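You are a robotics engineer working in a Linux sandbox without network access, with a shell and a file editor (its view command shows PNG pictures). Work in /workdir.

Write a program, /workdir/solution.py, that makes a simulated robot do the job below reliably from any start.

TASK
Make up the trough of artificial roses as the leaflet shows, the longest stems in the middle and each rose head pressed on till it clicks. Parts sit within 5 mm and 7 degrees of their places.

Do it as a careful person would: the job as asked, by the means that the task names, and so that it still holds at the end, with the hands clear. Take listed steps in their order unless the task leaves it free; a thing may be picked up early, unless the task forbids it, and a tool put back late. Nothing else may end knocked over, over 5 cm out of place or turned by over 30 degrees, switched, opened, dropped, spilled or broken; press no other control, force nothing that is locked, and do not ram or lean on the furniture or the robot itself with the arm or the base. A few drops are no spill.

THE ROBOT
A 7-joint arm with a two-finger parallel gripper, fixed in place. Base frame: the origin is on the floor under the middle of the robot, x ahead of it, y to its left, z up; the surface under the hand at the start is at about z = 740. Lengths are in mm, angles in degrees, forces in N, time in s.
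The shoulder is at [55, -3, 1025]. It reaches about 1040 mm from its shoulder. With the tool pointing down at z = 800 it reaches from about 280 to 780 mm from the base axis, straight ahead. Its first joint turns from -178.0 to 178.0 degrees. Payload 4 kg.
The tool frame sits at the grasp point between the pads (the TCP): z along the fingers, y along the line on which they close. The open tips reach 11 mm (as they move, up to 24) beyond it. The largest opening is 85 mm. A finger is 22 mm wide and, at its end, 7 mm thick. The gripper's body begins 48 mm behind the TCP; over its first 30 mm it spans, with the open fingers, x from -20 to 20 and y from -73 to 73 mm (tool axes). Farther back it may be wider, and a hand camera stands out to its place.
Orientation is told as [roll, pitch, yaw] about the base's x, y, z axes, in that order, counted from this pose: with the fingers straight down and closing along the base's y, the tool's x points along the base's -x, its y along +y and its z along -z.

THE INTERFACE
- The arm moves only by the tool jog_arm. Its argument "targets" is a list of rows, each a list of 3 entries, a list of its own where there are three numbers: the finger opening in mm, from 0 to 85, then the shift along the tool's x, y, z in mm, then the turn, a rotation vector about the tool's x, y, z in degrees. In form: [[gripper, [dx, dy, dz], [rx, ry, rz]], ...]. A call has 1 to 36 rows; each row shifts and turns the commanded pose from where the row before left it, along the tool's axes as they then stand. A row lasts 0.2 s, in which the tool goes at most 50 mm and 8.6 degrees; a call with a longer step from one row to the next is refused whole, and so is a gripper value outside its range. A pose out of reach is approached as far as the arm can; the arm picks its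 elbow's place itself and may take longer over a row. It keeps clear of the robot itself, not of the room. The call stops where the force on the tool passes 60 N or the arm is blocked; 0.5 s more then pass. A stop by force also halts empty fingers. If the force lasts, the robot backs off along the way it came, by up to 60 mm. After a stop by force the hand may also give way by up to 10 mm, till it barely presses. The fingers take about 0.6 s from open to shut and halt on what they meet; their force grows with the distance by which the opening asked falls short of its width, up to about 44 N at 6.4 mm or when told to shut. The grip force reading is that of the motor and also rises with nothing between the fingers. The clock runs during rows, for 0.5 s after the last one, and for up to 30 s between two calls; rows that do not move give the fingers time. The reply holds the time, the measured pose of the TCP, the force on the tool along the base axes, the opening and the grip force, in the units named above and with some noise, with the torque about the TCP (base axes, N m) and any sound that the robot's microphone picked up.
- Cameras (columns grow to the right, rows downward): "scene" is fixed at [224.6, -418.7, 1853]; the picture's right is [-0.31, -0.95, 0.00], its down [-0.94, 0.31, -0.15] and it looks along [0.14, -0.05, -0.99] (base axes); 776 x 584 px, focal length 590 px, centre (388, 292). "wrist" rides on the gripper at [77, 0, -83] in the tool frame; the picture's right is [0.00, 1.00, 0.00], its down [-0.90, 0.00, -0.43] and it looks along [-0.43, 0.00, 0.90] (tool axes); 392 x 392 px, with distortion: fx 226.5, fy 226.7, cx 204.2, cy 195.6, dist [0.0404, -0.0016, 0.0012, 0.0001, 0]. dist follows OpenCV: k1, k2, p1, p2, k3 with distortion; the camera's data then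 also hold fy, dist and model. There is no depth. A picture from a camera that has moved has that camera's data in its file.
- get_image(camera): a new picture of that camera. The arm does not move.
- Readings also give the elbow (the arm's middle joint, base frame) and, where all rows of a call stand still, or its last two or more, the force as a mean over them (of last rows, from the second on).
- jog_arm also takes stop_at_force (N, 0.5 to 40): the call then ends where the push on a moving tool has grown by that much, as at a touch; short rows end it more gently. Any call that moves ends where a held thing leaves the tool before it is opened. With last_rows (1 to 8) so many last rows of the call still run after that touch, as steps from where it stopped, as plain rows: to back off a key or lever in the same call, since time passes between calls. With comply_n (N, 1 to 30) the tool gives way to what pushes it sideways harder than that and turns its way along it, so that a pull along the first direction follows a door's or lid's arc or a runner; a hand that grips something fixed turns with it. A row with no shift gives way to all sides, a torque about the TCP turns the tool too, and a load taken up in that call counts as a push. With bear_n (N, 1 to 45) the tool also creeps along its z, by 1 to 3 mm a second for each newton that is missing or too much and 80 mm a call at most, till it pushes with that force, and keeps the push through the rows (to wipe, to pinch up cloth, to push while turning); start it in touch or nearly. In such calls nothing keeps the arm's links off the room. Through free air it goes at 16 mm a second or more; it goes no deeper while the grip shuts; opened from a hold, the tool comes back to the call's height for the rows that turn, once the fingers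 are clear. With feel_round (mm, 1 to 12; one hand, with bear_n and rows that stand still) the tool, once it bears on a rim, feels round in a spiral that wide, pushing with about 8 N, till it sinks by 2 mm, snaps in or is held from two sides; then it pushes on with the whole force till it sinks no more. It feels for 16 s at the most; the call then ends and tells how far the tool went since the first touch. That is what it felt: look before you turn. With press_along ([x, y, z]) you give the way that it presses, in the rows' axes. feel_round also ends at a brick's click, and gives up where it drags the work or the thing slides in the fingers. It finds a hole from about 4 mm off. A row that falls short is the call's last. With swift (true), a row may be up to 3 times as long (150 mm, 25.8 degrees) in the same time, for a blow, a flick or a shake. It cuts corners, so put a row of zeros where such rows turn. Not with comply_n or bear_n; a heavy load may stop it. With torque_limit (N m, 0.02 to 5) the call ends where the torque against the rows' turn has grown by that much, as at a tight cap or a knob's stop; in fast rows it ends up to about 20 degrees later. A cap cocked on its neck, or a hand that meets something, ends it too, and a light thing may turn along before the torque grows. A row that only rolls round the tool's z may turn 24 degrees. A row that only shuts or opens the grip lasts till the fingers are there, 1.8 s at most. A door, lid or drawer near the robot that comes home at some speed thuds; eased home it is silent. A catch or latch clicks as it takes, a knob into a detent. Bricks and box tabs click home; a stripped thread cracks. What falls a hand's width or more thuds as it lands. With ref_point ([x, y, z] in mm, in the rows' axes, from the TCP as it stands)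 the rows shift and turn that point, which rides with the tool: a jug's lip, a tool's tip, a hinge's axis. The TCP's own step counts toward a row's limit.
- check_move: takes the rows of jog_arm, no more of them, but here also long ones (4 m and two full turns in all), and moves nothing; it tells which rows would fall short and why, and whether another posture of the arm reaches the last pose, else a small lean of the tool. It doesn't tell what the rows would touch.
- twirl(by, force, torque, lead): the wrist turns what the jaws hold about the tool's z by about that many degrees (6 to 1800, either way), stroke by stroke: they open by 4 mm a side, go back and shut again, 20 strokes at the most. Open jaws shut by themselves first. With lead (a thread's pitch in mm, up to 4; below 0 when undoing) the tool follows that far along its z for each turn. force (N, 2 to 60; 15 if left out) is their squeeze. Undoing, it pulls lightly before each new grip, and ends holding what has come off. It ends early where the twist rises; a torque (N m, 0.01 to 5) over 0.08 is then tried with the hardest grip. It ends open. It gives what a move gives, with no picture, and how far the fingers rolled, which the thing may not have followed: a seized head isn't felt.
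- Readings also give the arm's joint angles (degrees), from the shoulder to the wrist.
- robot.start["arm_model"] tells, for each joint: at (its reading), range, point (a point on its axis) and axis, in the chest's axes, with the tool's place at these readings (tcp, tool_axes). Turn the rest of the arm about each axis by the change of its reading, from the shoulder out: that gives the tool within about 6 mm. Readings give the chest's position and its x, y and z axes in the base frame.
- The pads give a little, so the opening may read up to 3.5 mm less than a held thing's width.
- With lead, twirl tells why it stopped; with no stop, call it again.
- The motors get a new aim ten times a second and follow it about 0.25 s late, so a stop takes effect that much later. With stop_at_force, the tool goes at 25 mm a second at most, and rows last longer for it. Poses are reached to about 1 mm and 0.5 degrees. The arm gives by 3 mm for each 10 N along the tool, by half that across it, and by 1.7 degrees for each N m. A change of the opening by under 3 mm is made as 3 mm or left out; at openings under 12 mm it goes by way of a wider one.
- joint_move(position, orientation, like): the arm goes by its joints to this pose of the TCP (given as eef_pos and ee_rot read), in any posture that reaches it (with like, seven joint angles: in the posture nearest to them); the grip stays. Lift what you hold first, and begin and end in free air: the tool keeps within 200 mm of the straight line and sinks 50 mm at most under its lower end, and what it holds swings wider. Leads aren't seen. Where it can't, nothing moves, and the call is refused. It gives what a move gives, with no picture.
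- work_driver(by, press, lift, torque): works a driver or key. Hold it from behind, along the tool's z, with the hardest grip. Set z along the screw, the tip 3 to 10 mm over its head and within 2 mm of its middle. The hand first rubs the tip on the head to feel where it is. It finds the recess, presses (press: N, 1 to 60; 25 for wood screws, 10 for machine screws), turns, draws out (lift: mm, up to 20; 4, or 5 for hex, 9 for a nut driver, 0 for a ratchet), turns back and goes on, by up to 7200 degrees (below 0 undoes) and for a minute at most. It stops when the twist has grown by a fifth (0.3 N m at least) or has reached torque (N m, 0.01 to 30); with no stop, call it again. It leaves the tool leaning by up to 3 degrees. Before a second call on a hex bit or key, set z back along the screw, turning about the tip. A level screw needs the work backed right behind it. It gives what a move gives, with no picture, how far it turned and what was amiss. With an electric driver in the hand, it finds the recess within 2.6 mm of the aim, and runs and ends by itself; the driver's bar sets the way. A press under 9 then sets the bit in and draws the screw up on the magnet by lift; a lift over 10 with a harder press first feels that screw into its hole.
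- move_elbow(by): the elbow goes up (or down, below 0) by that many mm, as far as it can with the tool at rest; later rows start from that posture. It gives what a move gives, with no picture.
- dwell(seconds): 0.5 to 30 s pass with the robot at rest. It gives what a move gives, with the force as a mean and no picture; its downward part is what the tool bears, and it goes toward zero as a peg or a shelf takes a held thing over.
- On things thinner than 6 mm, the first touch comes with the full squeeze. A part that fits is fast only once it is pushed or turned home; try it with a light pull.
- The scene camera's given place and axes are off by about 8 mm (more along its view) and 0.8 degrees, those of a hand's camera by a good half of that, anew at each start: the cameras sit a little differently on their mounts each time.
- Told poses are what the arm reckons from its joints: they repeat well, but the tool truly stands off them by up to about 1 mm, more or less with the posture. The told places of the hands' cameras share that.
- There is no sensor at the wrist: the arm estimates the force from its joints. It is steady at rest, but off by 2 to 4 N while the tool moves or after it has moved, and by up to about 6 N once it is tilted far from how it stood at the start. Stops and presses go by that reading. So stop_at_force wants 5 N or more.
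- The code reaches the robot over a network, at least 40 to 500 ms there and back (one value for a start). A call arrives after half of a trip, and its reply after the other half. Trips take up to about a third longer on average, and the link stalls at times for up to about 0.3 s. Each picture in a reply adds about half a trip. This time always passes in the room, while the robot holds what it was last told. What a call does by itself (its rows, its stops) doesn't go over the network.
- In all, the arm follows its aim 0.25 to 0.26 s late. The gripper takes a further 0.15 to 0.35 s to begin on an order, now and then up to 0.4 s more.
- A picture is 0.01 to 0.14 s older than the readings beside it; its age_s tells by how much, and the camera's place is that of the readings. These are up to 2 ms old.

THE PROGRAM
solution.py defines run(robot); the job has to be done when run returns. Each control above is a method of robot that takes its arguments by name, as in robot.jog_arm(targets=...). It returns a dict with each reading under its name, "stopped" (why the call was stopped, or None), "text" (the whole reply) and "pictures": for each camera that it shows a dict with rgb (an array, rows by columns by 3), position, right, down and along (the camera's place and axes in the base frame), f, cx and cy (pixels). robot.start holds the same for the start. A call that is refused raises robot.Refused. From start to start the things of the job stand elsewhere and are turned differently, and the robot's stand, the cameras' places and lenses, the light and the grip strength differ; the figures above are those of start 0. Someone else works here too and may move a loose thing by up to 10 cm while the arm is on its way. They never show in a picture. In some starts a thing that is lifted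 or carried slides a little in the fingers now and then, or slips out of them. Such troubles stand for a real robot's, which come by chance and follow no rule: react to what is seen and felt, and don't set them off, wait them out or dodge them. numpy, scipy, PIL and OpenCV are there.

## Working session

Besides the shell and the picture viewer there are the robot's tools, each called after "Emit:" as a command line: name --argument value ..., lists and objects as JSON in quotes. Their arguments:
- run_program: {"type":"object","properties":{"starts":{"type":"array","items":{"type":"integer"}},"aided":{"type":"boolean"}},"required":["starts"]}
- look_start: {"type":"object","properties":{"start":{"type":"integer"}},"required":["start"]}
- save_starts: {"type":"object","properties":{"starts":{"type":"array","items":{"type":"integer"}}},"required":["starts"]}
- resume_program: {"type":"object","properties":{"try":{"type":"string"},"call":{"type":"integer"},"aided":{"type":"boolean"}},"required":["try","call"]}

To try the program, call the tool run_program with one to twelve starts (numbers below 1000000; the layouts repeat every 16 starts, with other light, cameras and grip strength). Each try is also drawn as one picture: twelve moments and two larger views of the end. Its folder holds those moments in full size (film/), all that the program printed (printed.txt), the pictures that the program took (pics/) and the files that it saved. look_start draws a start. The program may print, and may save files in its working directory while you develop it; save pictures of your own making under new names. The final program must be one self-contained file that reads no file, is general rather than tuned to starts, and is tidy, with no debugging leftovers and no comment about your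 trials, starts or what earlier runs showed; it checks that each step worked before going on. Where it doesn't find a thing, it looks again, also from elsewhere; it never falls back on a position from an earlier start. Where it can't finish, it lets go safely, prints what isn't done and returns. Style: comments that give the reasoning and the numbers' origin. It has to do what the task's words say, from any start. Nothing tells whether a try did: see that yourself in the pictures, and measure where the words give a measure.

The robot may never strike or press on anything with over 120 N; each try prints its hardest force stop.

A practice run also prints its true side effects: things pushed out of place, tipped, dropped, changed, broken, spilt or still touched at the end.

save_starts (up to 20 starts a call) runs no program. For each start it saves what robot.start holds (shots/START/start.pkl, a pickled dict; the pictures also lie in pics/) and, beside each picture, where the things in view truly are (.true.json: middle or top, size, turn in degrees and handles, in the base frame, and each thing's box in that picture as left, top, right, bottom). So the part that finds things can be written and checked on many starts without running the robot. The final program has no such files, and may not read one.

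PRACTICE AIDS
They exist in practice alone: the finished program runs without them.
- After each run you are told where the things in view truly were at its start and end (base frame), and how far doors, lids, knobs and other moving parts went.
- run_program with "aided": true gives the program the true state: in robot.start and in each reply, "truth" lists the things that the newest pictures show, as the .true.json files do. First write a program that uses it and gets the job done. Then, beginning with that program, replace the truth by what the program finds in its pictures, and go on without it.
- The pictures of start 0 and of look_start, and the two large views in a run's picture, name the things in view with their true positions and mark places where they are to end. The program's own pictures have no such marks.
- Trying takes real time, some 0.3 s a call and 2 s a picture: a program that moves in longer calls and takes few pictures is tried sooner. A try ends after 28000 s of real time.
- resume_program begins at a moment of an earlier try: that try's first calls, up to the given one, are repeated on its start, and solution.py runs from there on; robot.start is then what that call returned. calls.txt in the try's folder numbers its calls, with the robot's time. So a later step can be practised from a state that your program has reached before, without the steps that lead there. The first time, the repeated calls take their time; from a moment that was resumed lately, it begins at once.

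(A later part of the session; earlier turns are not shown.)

```bash
cd /workdir && ls dev dev/parts runs | head -100 && wc -l dev/parts/*.py
```

```text
dev:
base0.py
build.sh
debug.py
ed.py
f.sh
gtest.py
lean.py
lib.py
mont.py
moves.py
n.sh
parts
resume.txt
rtest.py
slides.py
stest.py
tab.py
tr.py
tr2.py
trial_drop.py

dev/parts:
00_head.py
10_geom.py
20_arm.py
30_view.py
40_eye.py
50_things.py
55_scene.py
60_job.py

runs:
002_start13
004_start0
005_start0
006_start1
007_start12
007_start4
008_start10
008_start13
008_start21
008_start27
008_start7
008_start8
009_start8
010_start11
010_start12
010_start13
010_start14
010_start3
010_start4
010_start5
010_start9
011_start14
012_start0
013_start0
013_start4
013_start8
014_start1
014_start8
015_start0
015_start1
015_start13
015_start3
015_start4
015_start8
016_start10
016_start12
016_start13
016_start14
016_start3
016_start4
016_start5
016_start8
017_start3
018_start3
019_start12
019_start13
019_start14
019_start3
019_start4
019_start5
020_start3
021_start18
021_start19
021_start20
021_start22
021_start23
021_start24
021_start25
021_start26
021_start28
021_start29
021_start30
021_start31
022_start19
023_start19
024_start32
024_start33
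    17 dev/parts/00_head.py
   152 dev/parts/10_geom.py
   266 dev/parts/20_arm.py
   293 dev/parts/30_view.py
   173 dev/parts/40_eye.py
   518 dev/parts/50_things.py
   283 dev/parts/55_scene.py
   369 dev/parts/60_job.py
  2071 total
```

```bash
cd /workdir && cat dev/parts/60_job.py
```

```text
# ---------------------------------------------------------------------------------------------
# Taking, carrying and letting go
# ---------------------------------------------------------------------------------------------
RISE = 50                                       # grips are reached from this far above
CLEAR = 45                                      # and left by going back this far along the fingers


def way_up(R):
    """The steepest direction that stays between the pads."""
    return unit(UP - R[..., 2:, 1] * R[..., 1])


def raised(poses, heights=(0, 5, 10)):
    """Where a thing may be let go over these poses, so that the fingers keep off what is under it."""
    return [pose.shifted(height * UP) for height in heights for pose in poses]


class Hand:
    def __init__(self, arm, eye, scene):
        self.arm, self.eye, self.scene = arm, eye, scene
        self.held = None
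        self.in_hand = None                     # the held thing's pose in the tool frame
        self.origin = self.gripped = None       # its pose and its in_hand as the fingers closed

    def _rate(self, tools, shapes, opening, width):
        """Costs of tool poses at which the fingers work between opening and width; inf if ruled out."""
        arm, p, R = self.arm, np.array([tool.p for tool in tools]), np.array([tool.R for tool in tools])
        up, back = way_up(R), -R[..., 2]
        ease = np.min([arm.ease(p + way, R) for way in (0, RISE * up, CLEAR * back)], axis=0)
        room = np.where(ease > -4, np.inf, -1)  # as a last resort, right up to the limit
        for way, gap in [(0, width)] + [(way, opening) for way in (0, 12 * up, 28 * up, RISE * up, CLEAR * back)]:
            left = room > 0.5
            if left.any():
                room[left] = np.minimum(room[left], arm.clearance((p + way)[left], R[left], shapes, gap))
        costs = 4 * (10 - room).clip(0) + 30 * (2.5 - room).clip(0) + 1.5 * (14 - ease).clip(0) + 60 * (-ease).clip(0)
        return np.where(room > 0.5, costs, np.inf)

    def choose_end(self, thing, in_hand, ends):
        """The best of the thing's possible end poses for this grip, or the first of equals: (cost, pose)."""
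        tools = [end @ in_hand.inverse() for end in ends]
        costs = self._rate(tools, self.scene.shapes(thing), thing.WIDTH + 10, thing.WIDTH)
        return costs.min(), ends[costs.argmin()]

    def choose_grip(self, thing, grips, ends, pose=None):
        """The best grip that also suits one of the end poses: (cost, grip, opening).

        With pose, the thing is thought to be there.
        """
        tools = [(pose or thing.pose) @ grip for grip, _ in grips]
        shapes, choices = self.scene.shapes(thing), []
        for narrow, opening in enumerate(thing.OPENINGS):
            costs = self._rate(tools, shapes, opening, thing.WIDTH)
            choices += [(cost + own + 12 * narrow, grip, opening) for cost, (grip, own) in zip(costs, grips)]
        best = (np.inf, None, OPEN)
        for cost, grip, opening in sorted(choices, key=lambda choice: choice[0])[:15 if pose else 100]:
            if cost >= best[0]:
                break
            cost += self.choose_end(thing, grip.inverse(), ends)[0]
            if cost < best[0]:
                best = (cost, grip, opening)
        return best

    def take(self, name, ends):
        """Picks up the handiest loose part of that name, gripped so that it can go to one of the ends.

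        A part that is awkward to grip is first laid down at a better place, and so is one that lies on it.
        """
        scene = self.scene
        for shifts_left in (3, 2, 1, 0):
            things = [thing for thing in scene.loose if thing.name == name]
            in_the_way = [thing for thing in things if scene.trough.under(thing.pose(thing.balls()[:, :3]))]
            rated = [(self.choose_grip(thing, thing.grips(), ends)[0], thing) for thing in in_the_way or things]
            cost, thing = min(rated, key=lambda pair: min(pair[0], 500) + 100 * len(scene.lying_on(pair[1])))
            plans = [(other, scene.resting_places(other), np.inf) for other in scene.lying_on(thing)]
            if cost > 75:
                plans.append((thing, self._handy_places(thing, ends, cost - 25), cost - 30))
            plans = [(part, places) for part, places, most in plans
                     if places and self.choose_grip(part, part.holds(), raised(places))[0] < most]
            if not (plans and shifts_left):
                break
            part, places = plans[0]
            self.pick(part, part.holds, raised(places))
            scene.loose.append(self.lay(places))
        return self.pick(thing, thing.grips, ends)

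    def _handy_places(self, thing, ends, most):
        """Some free places from which taking the thing to the ends would cost less than most."""
        trial, rated = copy.copy(thing), []
        for trial.pose in self.scene.resting_places(thing):
            rated.append((self.choose_grip(thing, trial.grips(), ends, trial.pose)[0], trial.pose))
        return [place for cost, place in rated if cost < min(most, min(cost for cost, _ in rated) + 20)]

    def pick(self, thing, grips, ends):
        """Measures a loose part, takes it by the best that the function grips offers, and lifts it."""
        arm, scene = self.arm, self.scene
        views = scene.inspect(thing)
        scene.measure(thing, views)
        _, grip, opening = self.choose_grip(thing, grips(), ends)
        if grip is None:
            raise Setback(f"the {thing.name} can't be reached")
        tool = thing.pose @ grip
        up = way_up(tool.R)
        arm.grip(opening)
        arm.travel(tool.shifted(RISE * up), scene.roomy())
        # The arm's error differs by a millimetre between postures, so this picture counts most.
        scene.measure(thing, views + 3 * [self.eye.snap()])
        tool = thing.pose @ grip
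        arm.line(tool.shifted(RISE * up))
        if arm.line(tool, 5, stop_at_force=7):
            arm.line(tool.shifted(RISE * up))
            raise Setback(f"the hand met something on its way to the {thing.name}")
        arm.grip(0)
        if not self._fills(thing):
            arm.grip(opening)
            arm.line(tool.shifted(RISE * up))
            raise Setback(f"the fingers did not close on the {thing.name}")
        scene.loose.remove(thing)
        self.held, self.origin, self.gripped = thing, thing.pose, grip.inverse()
        thing.on_peg = False
        self._hold(self.gripped)
        if arm.line(tool.shifted(40 * up), 10):
            raise Setback(f"the {thing.name} did not come up")
        return thing

    def _fills(self, thing):
        """Whether the opening fits the thing; the pads give 3.5, and a block held aslant reads wider."""
        return -4 < self.arm.gap - thing.WIDTH < 6

    def _hold(self, in_hand):
        balls = self.held.balls()
        self.in_hand, self.arm.load = in_hand, np.c_[in_hand(balls[:, :3]), balls[:, 3]]

    def sight(self, target, marks, end):
        """Two pictures of the target's marks from beside the pose end, which also gauge the held thing.

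        With the hand turned as it will be there, the arm's own errors are the same, and drop out.
        """
        arm, scene, thing = self.arm, self.scene, self.held
        shapes, screens = scene.roomy(), scene.shapes(target)
        greens = shapes_of(t for t in scene.loose + scene.placed if isinstance(t, (Block, Stem)))
        ends = [end.shifted(reach * heading(a)) for reach in (55, 80) for a in range(0, 360, 30)]
        costs = []
        for pose in ends:
            thing.pose, tool = pose, pose @ self.in_hand.inverse()
            view, p, R = self.eye.foresee(tool), tool.p[None], tool.R[None]
            unseen = ~view.shows(view.project(marks)) | hidden(marks, view.pose.p, screens + thing.shapes())
            # Green on green gives no edges: follow the lines of sight on beyond the points.
            past = [points + 12 * unit(points - view.pose.p) for points in (marks, thing.tips())]
            muddled = sum(hidden(points, 2 * points - view.pose.p, greens).mean() for points in past)
            free = arm.ease(p, R)[0] > 1 and arm.clearance(p, R, shapes, load=arm.load)[0] > 10
            costs.append(3 * unseen.mean() + 2 * muddled + norm(pose.p - end.p) / 200 if free else np.inf)
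        sides = [self.eye.foresee(pose @ self.in_hand.inverse()).pose.p - marks.mean(axis=0) for pose in ends]
        pairs = [(costs[i] + 1.1 * costs[j] - min(angle(level(sides[i]), level(sides[j])), 70) / 35, i, j)
                 for i, j in itertools.permutations(range(len(ends)), 2)]
        cost, *chosen = min(pairs)
        if cost == np.inf:
            raise Setback(f"there is no room beside the {target.name}")
        views = []
        for k in chosen:
            arm.travel(ends[k] @ self.in_hand.inverse(), shapes)
            views.append(self.eye.snap())
            self.gauge(views[-1])
        return views

    def gauge(self, view, screens=()):
        """Measures how the thing sits now.

        A shift along the camera's line of sight does not show. So each measure starts from the
        grip, and expects what happens there: the thing slides the way it hangs, now or as it was
        lifted, and a block that has met something turns between the pads.
        """
        thing, tool, view = self.held, view.tool, copy.copy(view)
        thing.screens, view.screens = list(screens), []
        up = way_up(tool.R)
        hang = Pose(tool.p, axes(up, np.cross(tool.y, up)))
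        across = 0.7 + 2.5 * norm(level(tool.R @ self.gripped.R @ self.origin.R[2]))
        best = (0.3, tool @ self.in_hand)
        for pivot, slide in itertools.product(thing.PIVOTS, (0, 8)):
            thing.pose = (tool.nudged((0, 0, 0, 0, pivot, 0)) @ self.gripped).shifted(-slide * up)
            agreed = fit(thing, [view], (12, 8, 5, 3, 3, 2), (across, 0.7, 4, 0.7, 0.4 * len(thing.PIVOTS), 0.7), hang)
            if agreed > best[0] + 0.05:
                best = (agreed, thing.pose)
            if agreed > 0.55:
                break
        thing.pose = best[1]
        self._hold(tool.inverse() @ thing.pose)
        return best[0]

    def suppose(self, offset):
        """After a miss: takes the thing to sit that far off along the pads, where pictures tell least."""
        self._hold(self.in_hand.shifted(offset * unit(np.cross(EY, self.arm.aim.R[2]))))

    def lower(self, path, force=7):
        """Takes the held thing through the poses of a path until it bears; gives the height that is left."""
        arm, tools = self.arm, [pose @ self.in_hand.inverse() for pose in path]
        arm.travel(tools[0].shifted(8 * UP), self.scene.shapes())
        self.eye.snap()                         # for where the tool truly is, to half a millimetre
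        arm.line(tools[0])
        rows = [row for a, b in zip(tools, tools[1:]) for row in a.steps_to(b, 3, 1.5) + [b, b]]
        arm.follow(rows, stop_at_force=force)
        if not self._fills(self.held):
            raise Setback(f"the {self.held.name} has slipped out")
        return (arm.pose.p - tools[-1].p)[2]

    def back_off(self, height):
        self.arm.line(self.arm.aim.shifted(height * UP), 10)

    def lay(self, places):
        """Sets the held thing down at the best of these poses."""
        cost, end = self.choose_end(self.held, self.in_hand, raised(places))
        if cost == np.inf:
            raise Setback(f"there is no place for the {self.held.name}")
        self.lower([end.shifted(25 * UP), end])
        thing = self.release()
        thing.pose = min(places, key=lambda place: norm(place.p - end.p) + norm(place.turn_to(end)))
        return thing

    def put_back(self):
        """Sets down what is still held: where it came from, or else on a free place."""
        if self.held:
            self.arm.grip(0)
        for back in (True, False):
            if self.held and self._fills(self.held):
                with contextlib.suppress(Setback):
                    self.lay([self.origin] if back else self.scene.resting_places(self.held))
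        self.held = self.arm.load = None
        self.arm.grip(OPEN)

    def release(self):
        """Opens and lifts the hand clear; gives the thing."""
        arm, thing = self.arm, self.held
        thing.pose, self.held, arm.load = arm.pose @ self.in_hand, None, None
        arm.grip(thing.WIDTH + 10)
        arm.follow([arm.aim])
        arm.line(arm.aim.shifted(-CLEAR * arm.aim.z), 10)
        return thing


# ---------------------------------------------------------------------------------------------
# The job
# ---------------------------------------------------------------------------------------------
def spins(place, z=UP):
    """Poses at a place for a round thing, turned every way."""
    return [Pose(place, axes(z, heading(a))) for a in range(0, 360, 15)]


class Job:
    def __init__(self, robot):
        self.arm = Arm(robot)
        self.eye = Eye(robot, self.arm)
        self.scene = Scene(self.arm, self.eye)
        self.hand = Hand(self.arm, self.eye, self.scene)

    def seat_block(self, bay):
        scene, hand, trough = self.scene, self.hand, self.scene.trough

        def ends():
            return raised(scene.seats(bay), (10, 14, 18))    # the fingers have to stay over the rim

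        block = hand.take(Block.name, ends())
        for _ in range(3):
            end = hand.choose_end(block, hand.in_hand, ends())[1]
            views = hand.sight(trough, trough.landmarks(bay), end.shifted(65 * UP))
            before = trough.pose
            scene.track_trough(bay, views)
            end = trough.pose @ before.inverse() @ end
            # Sliding the trough takes 5 N. A block that catches turns in the fingers, which only a picture tells.
            hand.lower(trough.way_in(bay, end), force=14)
            hand.gauge(self.eye.snap(), trough.shapes())
            if trough.pose.local(block.corners() - 50 * block.pose.z)[:, 2].max() < -4:
                break
            hand.back_off(50)
        else:
            raise Setback("the block does not go into its bay")
        hand.release()
        block.pose, scene.blocks[bay] = max(scene.seats(bay), key=lambda seat: seat.x @ end.x), block
        scene.confirm(block)

    def plant_stem(self, hole):
        scene, hand, trough = self.scene, self.hand, self.scene.trough
        stem = hand.take(STEMS[hole], spins(scene.hole(hole)))
        for offset in (0, 4, -4, 8, -8):        # a hole catches the foot from 3.5 off
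            end = hand.choose_end(stem, hand.in_hand, spins(scene.hole(hole)))[1]
            scene.track_trough(hole // 3, hand.sight(trough, trough.landmarks(hole // 3), end.shifted(60 * UP)))
            hand.suppose(offset)
            end = Pose(scene.hole(hole), axes(UP, end.x))
            if hand.lower([end.shifted(40 * UP), end]) < 15:
                break
            hand.back_off(30)
        else:
            raise Setback("the stem does not go into its hole")
        hand.release()
        stem.pose, scene.stems[hole] = end, stem
        scene.confirm(stem)

    def press_head(self, hole):
        arm, scene, hand, stem = self.arm, self.scene, self.hand, self.scene.stems[hole]
        head = hand.take(HEADS[hole], spins(stem.top - Head.SOCKET * UP))
        for offset in (0, 3, -3, 6, -6):
            end = hand.choose_end(head, hand.in_hand, spins(stem.top - Head.SOCKET * UP))[1]
            views = hand.sight(stem, stem.pose([(0, 0, stem.length - z) for z in (2, 15, 30)]), end.shifted(32 * UP))
            with contextlib.suppress(Setback):
                scene.measure(scene.trough, views)
            try:
                scene.measure(stem, views)
            except Setback:
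                scene.measure(stem, scene.inspect(stem))
            hand.suppose(offset)
            end = Pose(stem.top - Head.SOCKET * stem.pose.z, axes(stem.pose.z, end.x))
            arm.sounds = ""
            if 3 < hand.lower([end.shifted(16 * end.z), end.shifted(-4 * end.z)]) < 9:
                break
            hand.back_off(20)
        else:
            raise Setback("the head does not go onto its stem")
        # A stem has 2 degrees of play in its hole. Set plumb, it stays so, and the head is in its place.
        stem.pose = Pose(scene.hole(hole), axes(UP, stem.pose.x))
        end = Pose(stem.top - Head.SOCKET * UP, axes(UP, end.x))
        tool = end @ hand.in_hand.inverse()

        def push(height):
            arm.line(Pose(level(tool.p) + height * UP, tool.R), 1)

        # The arm yields, so each step adds some 3 N. The click takes about 20 N, and from 45 N the
        # head would slide in the fingers. It is 2 mm from home at the touch.
        touch = arm.pose.p[2]
        for depth in np.arange(7, 45, 2.5):
            push(touch - depth)
            if "snap" in arm.sounds or arm.force[2] > 36 or arm.pose.p[2] < touch - 6:
                break
        push(arm.pose.p[2] + 0.3)
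        if "snap" not in arm.sounds:
            raise Setback("the head does not click")
        hand.release()
        head.pose, scene.heads[hole] = end, head
        scene.confirm(head)

    def steps(self):
        """What is left to do, in the leaflet's order: the steps, their places and the parts' names."""
        scene, holes = self.scene, (0, 5, 1, 4, 2, 3)
        return ([(self.seat_block, bay, Block.name) for bay in (0, 1) if bay not in scene.blocks]
                + [(self.plant_stem, hole, STEMS[hole]) for hole in holes if hole not in scene.stems]
                + [(self.press_head, hole, HEADS[hole]) for hole in holes if hole not in scene.heads])

    def work(self):
        """Gives up after six setbacks in a row that no further part in its place has made good."""
        scene, setbacks, fewest = self.scene, 0, len(KIT)
        while self.steps() and setbacks < 6:
            try:
                if not scene.known:
                    scene.survey()
                step, place, _ = self.steps()[0]
                step(place)
                if len(self.steps()) < fewest:
                    setbacks, fewest = 0, len(self.steps())
            except Setback as setback:
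                print(f"Setback: {setback}.")
                setbacks, scene.known = setbacks + 1, False
                self.hand.put_back()
        with contextlib.suppress(Setback):
            scene.withdraw()
        left = [name for _, _, name in self.steps()]
        print(f"Not done. Not in place: {', '.join(left)}." if left else "The trough is made up.")


def run(robot):
    Job(robot).work()
```

```bash
cd /workdir && cat dev/parts/55_scene.py && cat dev/parts/30_view.py
```

```text
# ---------------------------------------------------------------------------------------------
# What stands where
# ---------------------------------------------------------------------------------------------
TABLE = 740.0                                   # the first guess; the trough's rim then tells
# The leaflet's picture, along the trough: the stem in each hole, and the head on that stem.
STEMS = ("short stem", "medium stem", "long stem", "long stem", "medium stem", "short stem")
HEADS = tuple(f"{colour} rose head" for colour in ("yellow", "pink", "white", "white", "pink", "yellow"))
KIT = (Block.name,) * 2 + STEMS + HEADS


class Scene:
    """The model of the table, and the looks that keep it true."""

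    def __init__(self, arm, eye):
        self.arm, self.eye = arm, eye
        self.table, self.board, self.trough, self.known = TABLE, None, None, False
        self.fixed, self.clutter, self.berth = [], [], []
        self.loose = []                         # parts that still lie about
        self.blocks, self.stems, self.heads = {}, {}, {}    # parts in their places, by bay or hole

    @property
    def placed(self):
        return [*self.blocks.values(), *self.stems.values(), *self.heads.values()]

    def shapes(self, *without):
        things = [thing for thing in [self.trough] + self.loose + self.placed if thing not in without]
        return self.fixed + self.clutter + shapes_of(things)

    def roomy(self):
        """The shapes for long moves: these also stay above all low things, seen or not."""
        return self.shapes() + self.berth + [Slab(self.floor)]

    @property
    def floor(self):
        return self.table + 60

    def missing(self, kind):
        """The names of the kit's parts of a kind that are neither loose nor placed."""
        names = [name for name in KIT if kind in name]
        for thing in self.loose + self.placed:
            if thing.name in names:
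                names.remove(thing.name)
        return names

    def seats(self, bay):
        """A block's two poses in a bay."""
        return [self.trough.pose.nudged((Trough.BAYS[bay], 0, 25 - Trough.DEPTH, 0, 0, flip)) for flip in (0, 180)]

    def hole(self, number):
        """The bottom of a hole in the moss, counted along the trough."""
        return self.trough.pose((Trough.BAYS[number // 3] + Block.HOLES[number % 3], 0, 50 - Trough.DEPTH - Block.HOLE_DEPTH))

    def hole_floor(self, place):
        """The height of a standing stem's foot: in the moss, or else in a rack."""
        return self.table + (33 if self.trough.under(place) else 13)

    def lying_on(self, thing):
        """The loose parts that would be lifted along with this one."""
        def depth(lower, upper):
            balls = lower.balls()
            lifted = lower.pose(balls[:, :3]) + np.array([6, 12, 20])[:, None, None] * UP
            return np.maximum(balls[:, 3] - distance(upper.shapes(), lifted), 0).sum()

        return [other for other in self.loose if other is not thing and other.pose.z[2] < 0.9
                and depth(thing, other) > depth(other, thing) + 5]

    def resting_places(self, thing):
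        """Poses in which a part could lie on the board, those with the most room round them first."""
        balls, others, places = thing.balls(), self.shapes(thing)[2:], []
        spots = self.board.pose(grid(np.arange(-240, 241, 30), np.arange(-140, 141, 20), [4.5]).reshape(-1, 1, 3))
        for yaw in range(0, 360, 30):
            R = turn(UP, yaw) @ thing.lying()
            body = balls[:, :3] @ R.T
            origins = spots - level(body.mean(axis=0)) + (1 - (body[:, 2] - balls[:, 3]).min()) * UP
            room = (distance(others, origins + body) - balls[:, 3]).min(axis=1)
            room[self.board.distance(level(origins + body) + self.board.pose.p[2] * UP).max(axis=1) > 0] = 0
            for _ in range(3):
                k = room.argmax()
                places.append((room[k], Pose(origins[k, 0], R)))
                room[norm(spots[:, 0] - spots[k, 0]) < 50] = 0
        return [pose for room, pose in sorted(places, key=lambda place: -place[0]) if room > 10]

    # ---- single things
    def measure(self, thing, views, guess=None):
        """Fits a thing to the pictures, from its pose or from a guess. What stands in the trough moves with it."""
        before, thing.screens, thing.pose = thing.pose, self.shapes(thing), guess or thing.pose
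        agreed = thing.refine(views)
        if agreed < 0.5:
            thing.pose = before
            raise Setback(f"the {thing.name} is not where it was")
        if thing is self.trough:
            for part in self.placed:
                part.pose = thing.pose @ before.inverse() @ part.pose
        return agreed

    def track_trough(self, bay, views):
        """Measures the trough in these pictures if they show the bay, and else looks at it."""
        marks = self.trough.landmarks(bay)
        if np.mean([view.shows(view.project(marks)) for view in views]) > 0.6:
            with contextlib.suppress(Setback):
                return self.measure(self.trough, views)
        return self.measure(self.trough, self.eye.around(2, marks, 300, (15, 30), self.roomy(), screens=self.shapes(self.trough)))

    def inspect(self, thing, earlier=()):
        """Two more pictures of a thing from close by."""
        wishes = dict(screens=self.shapes(thing), axis=None if isinstance(thing, Block) else thing.pose.z)
        return self.eye.around(2, thing.landmarks(), *thing.LOOK, self.roomy(), earlier, **wishes)

    def confirm(self, thing):
        """Checks that a part is in its place, from elsewhere too if need be; else it no longer counts as placed."""
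        views = []
        for _ in range(2):
            if self._shows_bloom(thing, views) if isinstance(thing, Head) else self._shows_part(thing, views):
                return
        self.forget(thing)
        raise Setback(f"the {thing.name} does not show in its place")

    def _shows_part(self, thing, views):
        views[:] = self.inspect(thing, views)
        with contextlib.suppress(Setback):
            self.measure(self.trough, views)
        trial = copy.copy(thing)
        trial.screens = self.shapes(thing)
        sits = trial.refine(views) > 0.45 and norm(trial.pose.p - thing.pose.p) < 3.5 and angle(trial.pose.z, UP) < 6
        if sits and isinstance(thing, Stem):
            thing.pose = trial.pose             # it may lean in its hole
        return sits

    def _shows_bloom(self, head, views):
        """From above, its colour has to hide the stem; white shows as no colour."""
        view = self.eye.look(head.pose((0, 0, 28)), 260, (0, 12), self.roomy() + [Slab(self.table + 290)], views)
        views.append(view)
        disc = head.pose([radius * heading(a) + 28 * UP for radius in (0, 4, 8, 12) for a in range(0, 360, 15)])
        bloom = view.unmasked() & ~view.mask("any") if head.colour == "white" else view.mask(head.colour)
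        return view.at(bloom, view.project(disc)).mean() > 0.8

    def forget(self, thing):
        self.blocks, self.stems, self.heads = ({place: part for place, part in parts.items() if part is not thing}
                                               for parts in (self.blocks, self.stems, self.heads))

    # ---- the whole table
    def withdraw(self):
        """Takes the hand up and back, clear of everything."""
        arm = self.arm
        out = unit(level(arm.aim.p - arm.shoulder))
        for radius, height in itertools.product((480, 420, 540), (370, 410)):
            p = level(arm.shoulder) + radius * out + (self.table + height) * UP
            goal = Pose(p, arm.with_roll(p, -UP, np.clip(arm.roll(arm.aim.p, arm.aim.R), -140, 140)))
            if arm.travel(goal, self.shapes() + self.berth if self.trough else [Slab(arm.aim.p[2] - 40)], must=False):
                return
        raise Setback("there is no way up")

    def _find_trough(self, high):
        """Looks over the table, ahead first and then farther to either side."""
        out = unit(level((self.trough.pose.p if self.trough else self.arm.aim.p) - self.arm.shoulder))
        for swing in (0, -40, 40, -80, 80, -20, 20, -120, 120):
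            way = turn(UP, swing) @ out
            aim = level(self.arm.shoulder) + 580 * way + self.table * UP
            for _ in range(3):
                view = self.eye.look(aim, 520, (10, 20), high, toward=UP - 0.25 * way, roll=0 if swing else None)
                trough, aim = Trough.find(view, self.table + 55)
                if trough:
                    return trough, view
                if aim is None:
                    break
        raise Setback("the trough is not to be seen")

    def survey(self):
        """Finds everything anew, except the parts that are in their places."""
        self.withdraw()
        high = [Slab(self.table + 300)]         # nothing on the table is taller, the leaflet included
        trough, first = self._find_trough(high)
        ground = Pose(level(trough.pose.p) + self.table * UP, trough.pose.R)
        # Right, middle and left, with the hand turned three ways for the calibration; never twice alike.
        toward = ground.R @ (0, -0.3, 1) + level(self.arm.rng.uniform(-0.15, 0.15, 3))
        triples = [self.eye.triple(ground((u, v, 0)), 500, (12, 22), high, toward=toward, roll=roll)
                   for u, v, roll in ((240, 90, 90), (0, 40, 0), (-240, 20, -90))]
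        views = [first] + sum(triples, [])
        if self.trough is None:
            if self.eye.calibrate(views, trough) < 0.6:
                raise Setback("the camera could not be calibrated")
            self.trough, self.table = trough, trough.pose.p[2] - 55
        else:
            self.loose = []
            self.measure(self.trough, views, guess=trough.pose)
        ground = Pose(level(self.trough.pose.p) + self.table * UP, self.trough.pose.R)
        views = [first] + [triple[0] for triple in triples]
        self.board = board = find_board(views, ground)
        points, colours = map(np.concatenate, zip(*map(relief, triples)))
        self.fixed = [Slab(self.table), board]
        self._find_clutter(points[colours != "green"], [board])
        low = [Slab(self.table + 205)] + self.berth + shapes_of(self.placed)
        self._find_blocks(views, ground, low)
        views += self._find_stems(views, ground, low)
        self.fixed += find_racks(views, board)
        self._find_clutter(points[colours != "green"], [board] + shapes_of(self.loose))
        self._find_heads(points, colours, ground, low)
        self._adopt()
        if self.missing(""):
            raise Setback(f"the pictures lack: {', '.join(self.missing(''))}")
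        self.known = True

    def _adopt(self):
        """Blocks and stems that have turned up in their places count as placed."""
        def claim(parts, place, name, pose, near):
            for thing in self.loose:
                if thing.name == name and norm(thing.pose.p - pose.p) < near and angle(thing.pose.z, UP) < 5:
                    parts[place] = thing
                    self.loose.remove(thing)

        for bay in (0, 1):
            claim(self.blocks, bay, Block.name, self.seats(bay)[0], 5)
        for hole, name in enumerate(STEMS):
            claim(self.stems, hole, name, Pose(self.hole(hole)), 6)

    def _find_clutter(self, points, known):
        """Whatever stands up beside the board and the other known shapes."""
        points = points[(points[:, 2] > self.table + 15) & (points[:, 2] < self.table + 300)]
        points = points[np.minimum(distance(known, points), self.board.distance(level(points) + self.table * UP)) > 14]
        points = 6.0 * np.unique(np.rint(points / 6), axis=0)
        # A surface gives a point some 20 neighbours; mismatches along a straight edge give few.
        core = points[cKDTree(points).query_ball_point(points, 16, return_length=True) > 12]
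        points = points[Cloud(core, 14).distance(points) < 0]

        def columns(tops):
            return np.vstack([level(tops[tops[:, 2] > z]) + z * UP for z in np.arange(self.table, self.table + 300, 8)])

        # The pictures don't show all of a tall thing, so long moves take it for 300 high.
        tall = level(points[points[:, 2] > self.table + 120]) + (self.table + 300) * UP
        self.clutter = [Cloud(np.vstack([points, columns(points)]), 4)]
        self.berth = [Cloud(columns(np.vstack([points, tall])), 20)]

    def _find_blocks(self, views, ground, low):
        """A block lies on the board or the table, unless it has dropped into or onto the trough."""
        views = list(views)
        for u in (-150, 150, 0, None):
            self.loose = []
            for height, others in ((30, [self.trough]), (42, []), (80, [])):
                if self.missing("block"):
                    self.loose += Block.find(views, ground, height, shapes_of(others + self.loose + self.placed))
            if not self.missing("block") or u is None:
                return
            views.append(self.eye.look(ground((u, 0, 0)), 450, (15, 30), low, views))

    def _find_stems(self, overview, ground, low):
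        """Stems are thin, so they get pictures from closer by and from the side; gives those."""
        others, views = list(self.loose), []
        solids = shapes_of([self.trough, *others, *self.blocks.values(), *self.heads.values()])
        traces = Stem.traces(Witnesses(overview, "stem", self.table + 55), self.table, solids)
        for hole, stem in self.stems.items():
            if hole not in self.heads and not np.any(Rod(stem.pose((0, 0, 60)), stem.top, 15).distance(traces) < 0):
                self.forget(stem)
        known = list(self.stems.values())
        traces = traces[distance(solids + shapes_of(known), traces) > 12]
        for count in (4, 2, 2, 2):
            if not self.missing("stem"):
                break
            traces = traces[distance(self.berth, traces) > 10]      # the leaflet has green in it, too
            aim = crowd_middle(traces, 230) if len(traces) > 20 else ground.p
            views = self.eye.around(count, aim, 380, (30, 42), low, views)
            found, traces = Stem.find(overview[2:] + views, self.table, self.hole_floor, solids, known, self.arm.rng)
            self.loose = others + found
        return views

    def _find_heads(self, points, colours, ground, low):
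        """The overview tells roughly where the heads are; closer pictures show each of them."""
        others, known, found = list(self.loose), self.shapes()[2:], []

        def lumps(points, colours):
            keep = (np.abs(points[:, 2] - self.table - 75) < 50) & (colours != "green") & (norm(points - ground.p) < 700)
            keep[keep] = distance(known, points[keep]) > 14
            return Head.find(points[keep], colours[keep], self.table + 9)

        rough = [head.pose.p for head in lumps(points, colours)] or [ground.p]
        for roll in (90, 0, -90):
            if not self.missing("head"):
                break
            for head in lumps(*relief(self.eye.triple(crowd_middle(rough, 200), 340, (0, 12), low, roll=roll))):
                if all(norm(head.pose.p - other.pose.p) > 35 for other in found):
                    found.append(head)
            self.loose = others + found

# ---------------------------------------------------------------------------------------------
# Pictures
# ---------------------------------------------------------------------------------------------
# Hue range, least and most saturation of each material, once the table top is balanced to grey.
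COLOURS = {
    "pink": (-40, -8, 0.28, 1), "clay": (3, 20, 0.40, 1), "wood": (22, 42, 0.16, 0.55),
    "yellow": (35, 52, 0.50, 1), "olive": (76, 107, 0.28, 1), "leaf": (112, 155, 0.20, 1),
    "green": (62, 160, 0.18, 1), "any": (-60, 160, 0.14, 1),
}


def grown(mask, pixels):
    return cv2.dilate(np.uint8(mask), cv2.getStructuringElement(cv2.MORPH_ELLIPSE, (2 * pixels + 1,) * 2)) > 0


def camera_pose(picture):
    R = np.column_stack([picture["right"], picture["down"], picture["along"]])
    return Pose(picture["position"], Rotation.from_matrix(R).as_matrix())


def table_grey(rgb):
    """The colour of the table top: that of the brighter of the nearly colourless pixels."""
    smooth = cv2.GaussianBlur(rgb.astype(np.float32), (0, 0), 1)
    high, low = smooth.max(axis=2), smooth.min(axis=2)
    plain = high - low < 0.3 * high
    return np.median(smooth[plain & (high >= np.percentile(high[plain], 80))], axis=0)


class View:
    """A picture with its camera. fix is the true camera's pose within the told one."""

    def __init__(self, picture, grey=None, fix=Pose(), opening=None):
        self.told, self.fix, self.opening = camera_pose(picture), fix, opening
        self.focal = np.array([picture["f"], picture.get("fy", picture["f"])])
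        self.centre = np.array([picture["cx"], picture["cy"]])
        self.dist = np.array(picture.get("dist", np.zeros(5)), float)
        self.raw = picture["rgb"]
        self.screens = []                       # the shape of what the hand held
        self.size = np.array(self.raw.shape[1::-1])
        self.balance(table_grey(self.raw) if grey is None else grey)

    def balance(self, grey):
        self.rgb = cv2.GaussianBlur((self.raw / grey).astype(np.float32), (0, 0), 0.7)
        self.masks = {}

    @property
    def pose(self):
        return self.told @ self.fix

    @property
    def greenness(self):
        """About 0 on grey and on wood, 0.12 on a stem. It is linear, so blur does not shift its edges."""
        return self.rgb @ np.float32([-0.5, 1, -0.5])

    def mask(self, colour):
        if colour in self.masks:
            return self.masks[colour]
        if colour == "moss":                    # a stem in front of wood looks olive too, but is narrow
            found = ndimage.binary_opening(self.mask("olive"), np.ones((9, 9)))
            found = grown(found, 3) & self.mask("green")
        elif colour == "stem":
            beside = grown(self.mask("moss"), 2) & grown(~self.mask("green"), 3)
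            found = self.mask("green") & ~beside & (self.mask("leaf") | ~self.mask("moss"))
        else:
            hue, saturation, value = cv2.split(cv2.cvtColor(self.rgb, cv2.COLOR_RGB2HSV))
            low, high, least, most = COLOURS[colour]
            found = ((hue - low) % 360 <= high - low) & (saturation >= least) & (saturation <= most) & (saturation * value > 0.03)
            if colour in ("green", "any"):      # blurred into the light table, a thin stem is too pale for that
                found |= (self.greenness > 0.05) & ~grown(self.mask("yellow"), 2)
            found &= self.unmasked()
        self.masks[colour] = found
        return found

    def unmasked(self):
        """The pixels that the gripper does not cover."""
        if "hand" not in self.masks:
            covered = np.zeros(self.raw.shape[:2], np.uint8)
            if self.opening is not None:
                mount = NOMINAL_MOUNT @ self.fix
                for part in gripper_outline(self.opening):
                    hull = cv2.convexHull(np.int32(self.pixels(mount.local(part)) + 0.5))
                    cv2.fillConvexPoly(covered, hull, 1)
            self.masks["hand"] = ~grown(covered, 2)
        return self.masks["hand"]

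    def pixels(self, local):
        """Columns and rows of points given in the camera's frame; far off for those behind it."""
        x, y = np.moveaxis(np.clip(local[..., :2] / np.maximum(local[..., 2:], 1e-3), -3, 3), -1, 0)
        k1, k2, p1, p2, _ = self.dist
        r2 = x * x + y * y
        radial = 1 + np.minimum(r2, 3) * (k1 + k2 * np.minimum(r2, 3))
        bent = [x * radial + 2 * p1 * x * y + p2 * (r2 + 2 * x * x), y * radial + 2 * p2 * x * y + p1 * (r2 + 2 * y * y)]
        return np.stack(bent, axis=-1) * self.focal + self.centre

    def project(self, points):
        return self.pixels(self.pose.local(points))

    def rays(self, pixels):
        matrix = np.array([[self.focal[0], 0, self.centre[0]], [0, self.focal[1], self.centre[1]], [0, 0, 1]])
        flat = cv2.undistortPoints(np.vstack([pixels, self.centre])[:, None], matrix, self.dist)[:-1, 0]
        return unit(np.c_[flat, np.ones(len(flat))] @ self.pose.R.T)

    def on_level(self, pixels, z):
        """Where the pixels' rays meet the height z."""
        rays, eye = self.rays(pixels), self.pose.p
        return eye + rays * ((z - eye[2]) / np.minimum(rays[:, 2], -0.02))[:, None]

    def scale(self, points):
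        """Pixels for each mm at these points."""
        return self.focal[0] / np.maximum(self.pose.local(points)[..., 2], 1)

    def at(self, image, pixels, outside=0):
        """The image's values at the nearest pixels."""
        index = np.rint(pixels).astype(int)
        inside = np.all((index >= 2) & (index < self.size - 2), axis=-1)
        index = index * inside[..., None]
        return np.where(inside, image[index[..., 1], index[..., 0]], outside)

    def shows(self, pixels):
        return self.at(self.unmasked(), pixels, False)

    def sample(self, image, pixels):
        return ndimage.map_coordinates(image, [pixels[..., 1], pixels[..., 0]], order=1, mode="nearest")

    def normals(self, points, along, outward):
        """In the picture: the points, and unit normals of their edges that point outward."""
        here = self.project(points)
        normal = unit(self.project(points + 0.5 * along) - here)[:, ::-1] * [1, -1]
        return here, normal * np.sign(np.sum(normal * (self.project(points + 0.5 * outward) - here), -1))[:, None]

    def steepest_fall(self, image, here, normal, reach, least):
        """Looks up to reach px either way along each normal for the place where the image falls most.

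        Gives the offsets in px, NaN where there is no fall of at least least per px.
        """
        steps = np.arange(-reach - 1.5, reach + 1.51, 0.5)
        lines = here[:, None] + steps[:, None] * normal[:, None]
        beside = normal[:, None, ::-1] * [1, -1]
        profile = np.mean([self.sample(image, lines + k * beside) for k in (-1, 0, 1)], axis=0)
        fall = -ndimage.gaussian_filter1d(profile, 1.4, axis=1, order=1, mode="nearest") * 2
        best = 2 + np.argmax(fall[:, 2:-2] * (1 - 0.3 * (steps[2:-2] / reach) ** 2), axis=1)
        before, peak, after = (fall[np.arange(len(best)), best + k] for k in (-1, 0, 1))
        offset = steps[best] + 0.25 * np.clip((before - after) / np.minimum(before - 2 * peak + after, -1e-9), -2, 2)
        good = (peak > least) & (np.abs(offset) < reach) & self.shows(here + offset[:, None] * normal)
        return np.where(good, offset, np.nan)


NOMINAL_MOUNT = Pose((77, 0, -83.4), axes((-0.4305, 0, 0.9026), EY))


def gripper_outline(opening):
    """Corner sets, in the tool frame, of convex parts that cover what the camera sees of the gripper."""
    half, tip = opening / 2, finger_tip(opening)

    def prism(width, profile):
        return np.array([(x, y, z) for x in (-width, width) for y, z in profile])

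    parts = [prism(11, [(half, tip), (half + 7.5, tip), (half, tip - 38), (half + 7.5, tip - 38)]),
             prism(14, [(half + 7, tip - 8), (half + 20, tip - 35), (half + 7, tip - 38)]),
             prism(20, [(half + 1, tip - 40), (half + 14, tip - 37), (half + 34, tip - 48), (70, -75), (7, -77)])]
    return parts + [part * [1, -1, 1] for part in parts] + [prism(20, [(-30, -62), (30, -62), (-30, -75), (30, -75)])]


def edge_points(corners, spacing, margin=3):
    """Points round a flat convex polygon, with the edge's direction and the outward direction."""
    corners, rows = np.array(corners, float), []
    for a, b in zip(corners, np.roll(corners, -1, axis=0)):
        along, middle = unit(b - a), (a + b) / 2 - corners.mean(axis=0)
        for s in np.linspace(margin, norm(b - a) - margin, max(2, int(norm(b - a) / spacing))):
            rows.append([a + s * along, along, unit(middle - (middle @ along) * along)])
    return np.moveaxis(np.array(rows), 1, 0)


def rectangle(x0, x1, y0, y1, z):
    return [(x0, y0, z), (x1, y0, z), (x1, y1, z), (x0, y1, z)]


def solve(residuals, x, give, scale):
    """Least squares in px that gives little weight to errors beyond scale.

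    give tells how far from 0 each unknown may well be; that holds those that the pictures don't.
    """
    hold = 1 / np.square(give)
    for _ in range(5):
        errors = residuals(x)
        slopes = np.column_stack([(residuals(x + 0.01 * e) - errors) / 0.01 for e in np.eye(len(x))])
        weighed = slopes.T / (1 + (errors / scale) ** 2)
        x = x - np.linalg.solve(weighed @ slopes + np.diag(hold), weighed @ errors + hold * x)
    return x


class Edges:
    """Edge points of a model, matched with the edges in one picture."""

    def __init__(self, view, pose, image, outline, reach, least=0.012):
        points, along, outward = outline
        here, normal = view.normals(pose(points), along @ pose.R.T, outward @ pose.R.T)
        offset = view.steepest_fall(image, here, normal, reach, least)
        found = np.isfinite(offset)
        self.view, self.expected = view, np.count_nonzero(view.shows(here))
        self.points, self.normal = points[found], normal[found]
        self.pixels = here[found] + offset[found, None] * self.normal

    def errors(self, pose):
        return np.sum((self.view.project(pose(self.points)) - self.pixels) * self.normal, axis=-1)


def agreement(edges, pose, bias=0.0):
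    """The share of the edge points in view that lie within 0.7 px of an edge in the picture."""
    close = sum(np.count_nonzero(np.abs(e.errors(pose) + bias) < 0.7) for e in edges)
    return close / max(sum(e.expected for e in edges), 8)


def fit(thing, views, reaches, give, pivot=None):
    """Moves a thing so that its outline meets the pictures' edges; gives the agreement.

    give is along and about the axes of the pose pivot, which is the thing's own if left out.
    Blur makes dark things a little slimmer, which is not to be taken for distance: that is the
    seventh unknown, in px.
    """
    pivot = pivot or thing.pose
    rest, x = pivot.inverse() @ thing.pose, np.zeros(7)
    for reach in reaches:
        edges = [e for view in views for e in thing.edges(view, reach)]
        x = solve(lambda x: np.concatenate([e.errors(pivot.nudged(x) @ rest) for e in edges]) + x[6],
                  x, (*give, thing.BLUR), reach / 4)
        thing.pose = pivot.nudged(x) @ rest
    return agreement(edges, thing.pose, x[6])


def grid(*ranges):
    return np.stack(np.meshgrid(*ranges, indexing="ij"), axis=-1).astype(float)


def hidden(points, eye, shapes):
    """Which points the shapes hide from the eye."""
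    sight = points[..., None, :] + unit(eye - points)[..., None, :] * np.arange(5, 150, 7)[:, None]
    return np.any([shape.distance(sight).min(axis=-1) < 1 for shape in shapes + [Slab(0)]], axis=0)


class Witnesses:
    """What several pictures say about where things of one colour are."""

    def __init__(self, views, colour, rim=np.inf):
        # A pixel says 1 on that colour, -1 on grey ground, and 0 on anything else, which may hide it.
        # Wood and clay hide nothing above the trough's rim, so there is a second map for up there.
        # A pixel of slack covers the arm's own error of about 1 mm.
        self.views, self.colour, self.rim, self.maps = views, colour, rim, []
        for view in views:
            others = view.mask("any"), view.mask("green") | view.mask("pink") | view.mask("yellow")
            empty = [-np.int8(~grown(other, 1) & view.unmasked()) for other in others]
            self.maps.append(np.where(grown(view.mask(colour), 1), np.int8(1), empty))

    def verdicts(self, points):
        pixels = (view.project(points) for view in self.views)
        return np.array([np.where(points[..., 2] > self.rim, view.at(high, at), view.at(low, at))
                         for view, at, (low, high) in zip(self.views, pixels, self.maps)])

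    def presence(self, points, least=2):
        """1 where enough pictures agree on something, -1 where any shows empty space, else 0."""
        verdicts = self.verdicts(points)
        return np.where((verdicts < 0).any(axis=0), -1, np.int8(np.sum(verdicts > 0, axis=0) >= least))

    def support(self, points):
        """From -1 to 1: how well the points keep within that colour's exact outlines."""
        total, count = 0, 0
        for view in self.views:
            pixels = view.project(points)
            inside, other = view.at(view.mask(self.colour), pixels), view.at(view.mask("any"), pixels)
            total, count = total + np.where(inside, 1, np.where(other, 0, -1)) * view.shows(pixels), count + view.shows(pixels)
        return total / np.maximum(count, 2)

    def explain(self, centres, radii):
        """What these balls cover no longer speaks for anything else."""
        for view, image in zip(self.views, self.maps):
            covered = np.zeros(image.shape[1:], np.uint8)
            for pixel, radius in zip(view.project(centres), radii * view.scale(centres)):
                cv2.circle(covered, np.int32(pixel + 0.5).tolist(), int(min(radius, 60) + 2.5), 1, -1)
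            image[(covered > 0) & (image > 0)] = 0


def best_rectangle(image, size, ring, yaws):
    """Where in the image a rectangle's inside is highest over a ring round it: (score, cell, yaw)."""
    reach = int(np.hypot(*size) / 2 + ring) + 1
    cells, found = grid(*[np.arange(-reach, reach + 1)] * 2), []
    for yaw in yaws:
        out = (np.abs(cells @ turn(UP, yaw)[:2, :2]) - np.array(size) / 2).max(axis=-1)
        inside, outside = (out <= 0) & (out > -4 * ring), (out > 0) & (out <= ring)
        score = cv2.filter2D(np.float32(image), -1, np.float32(inside / inside.sum() - outside / outside.sum()),
                             borderType=cv2.BORDER_CONSTANT)
        found.append((score.max(), np.unravel_index(score.argmax(), score.shape), yaw))
    return max(found)
```

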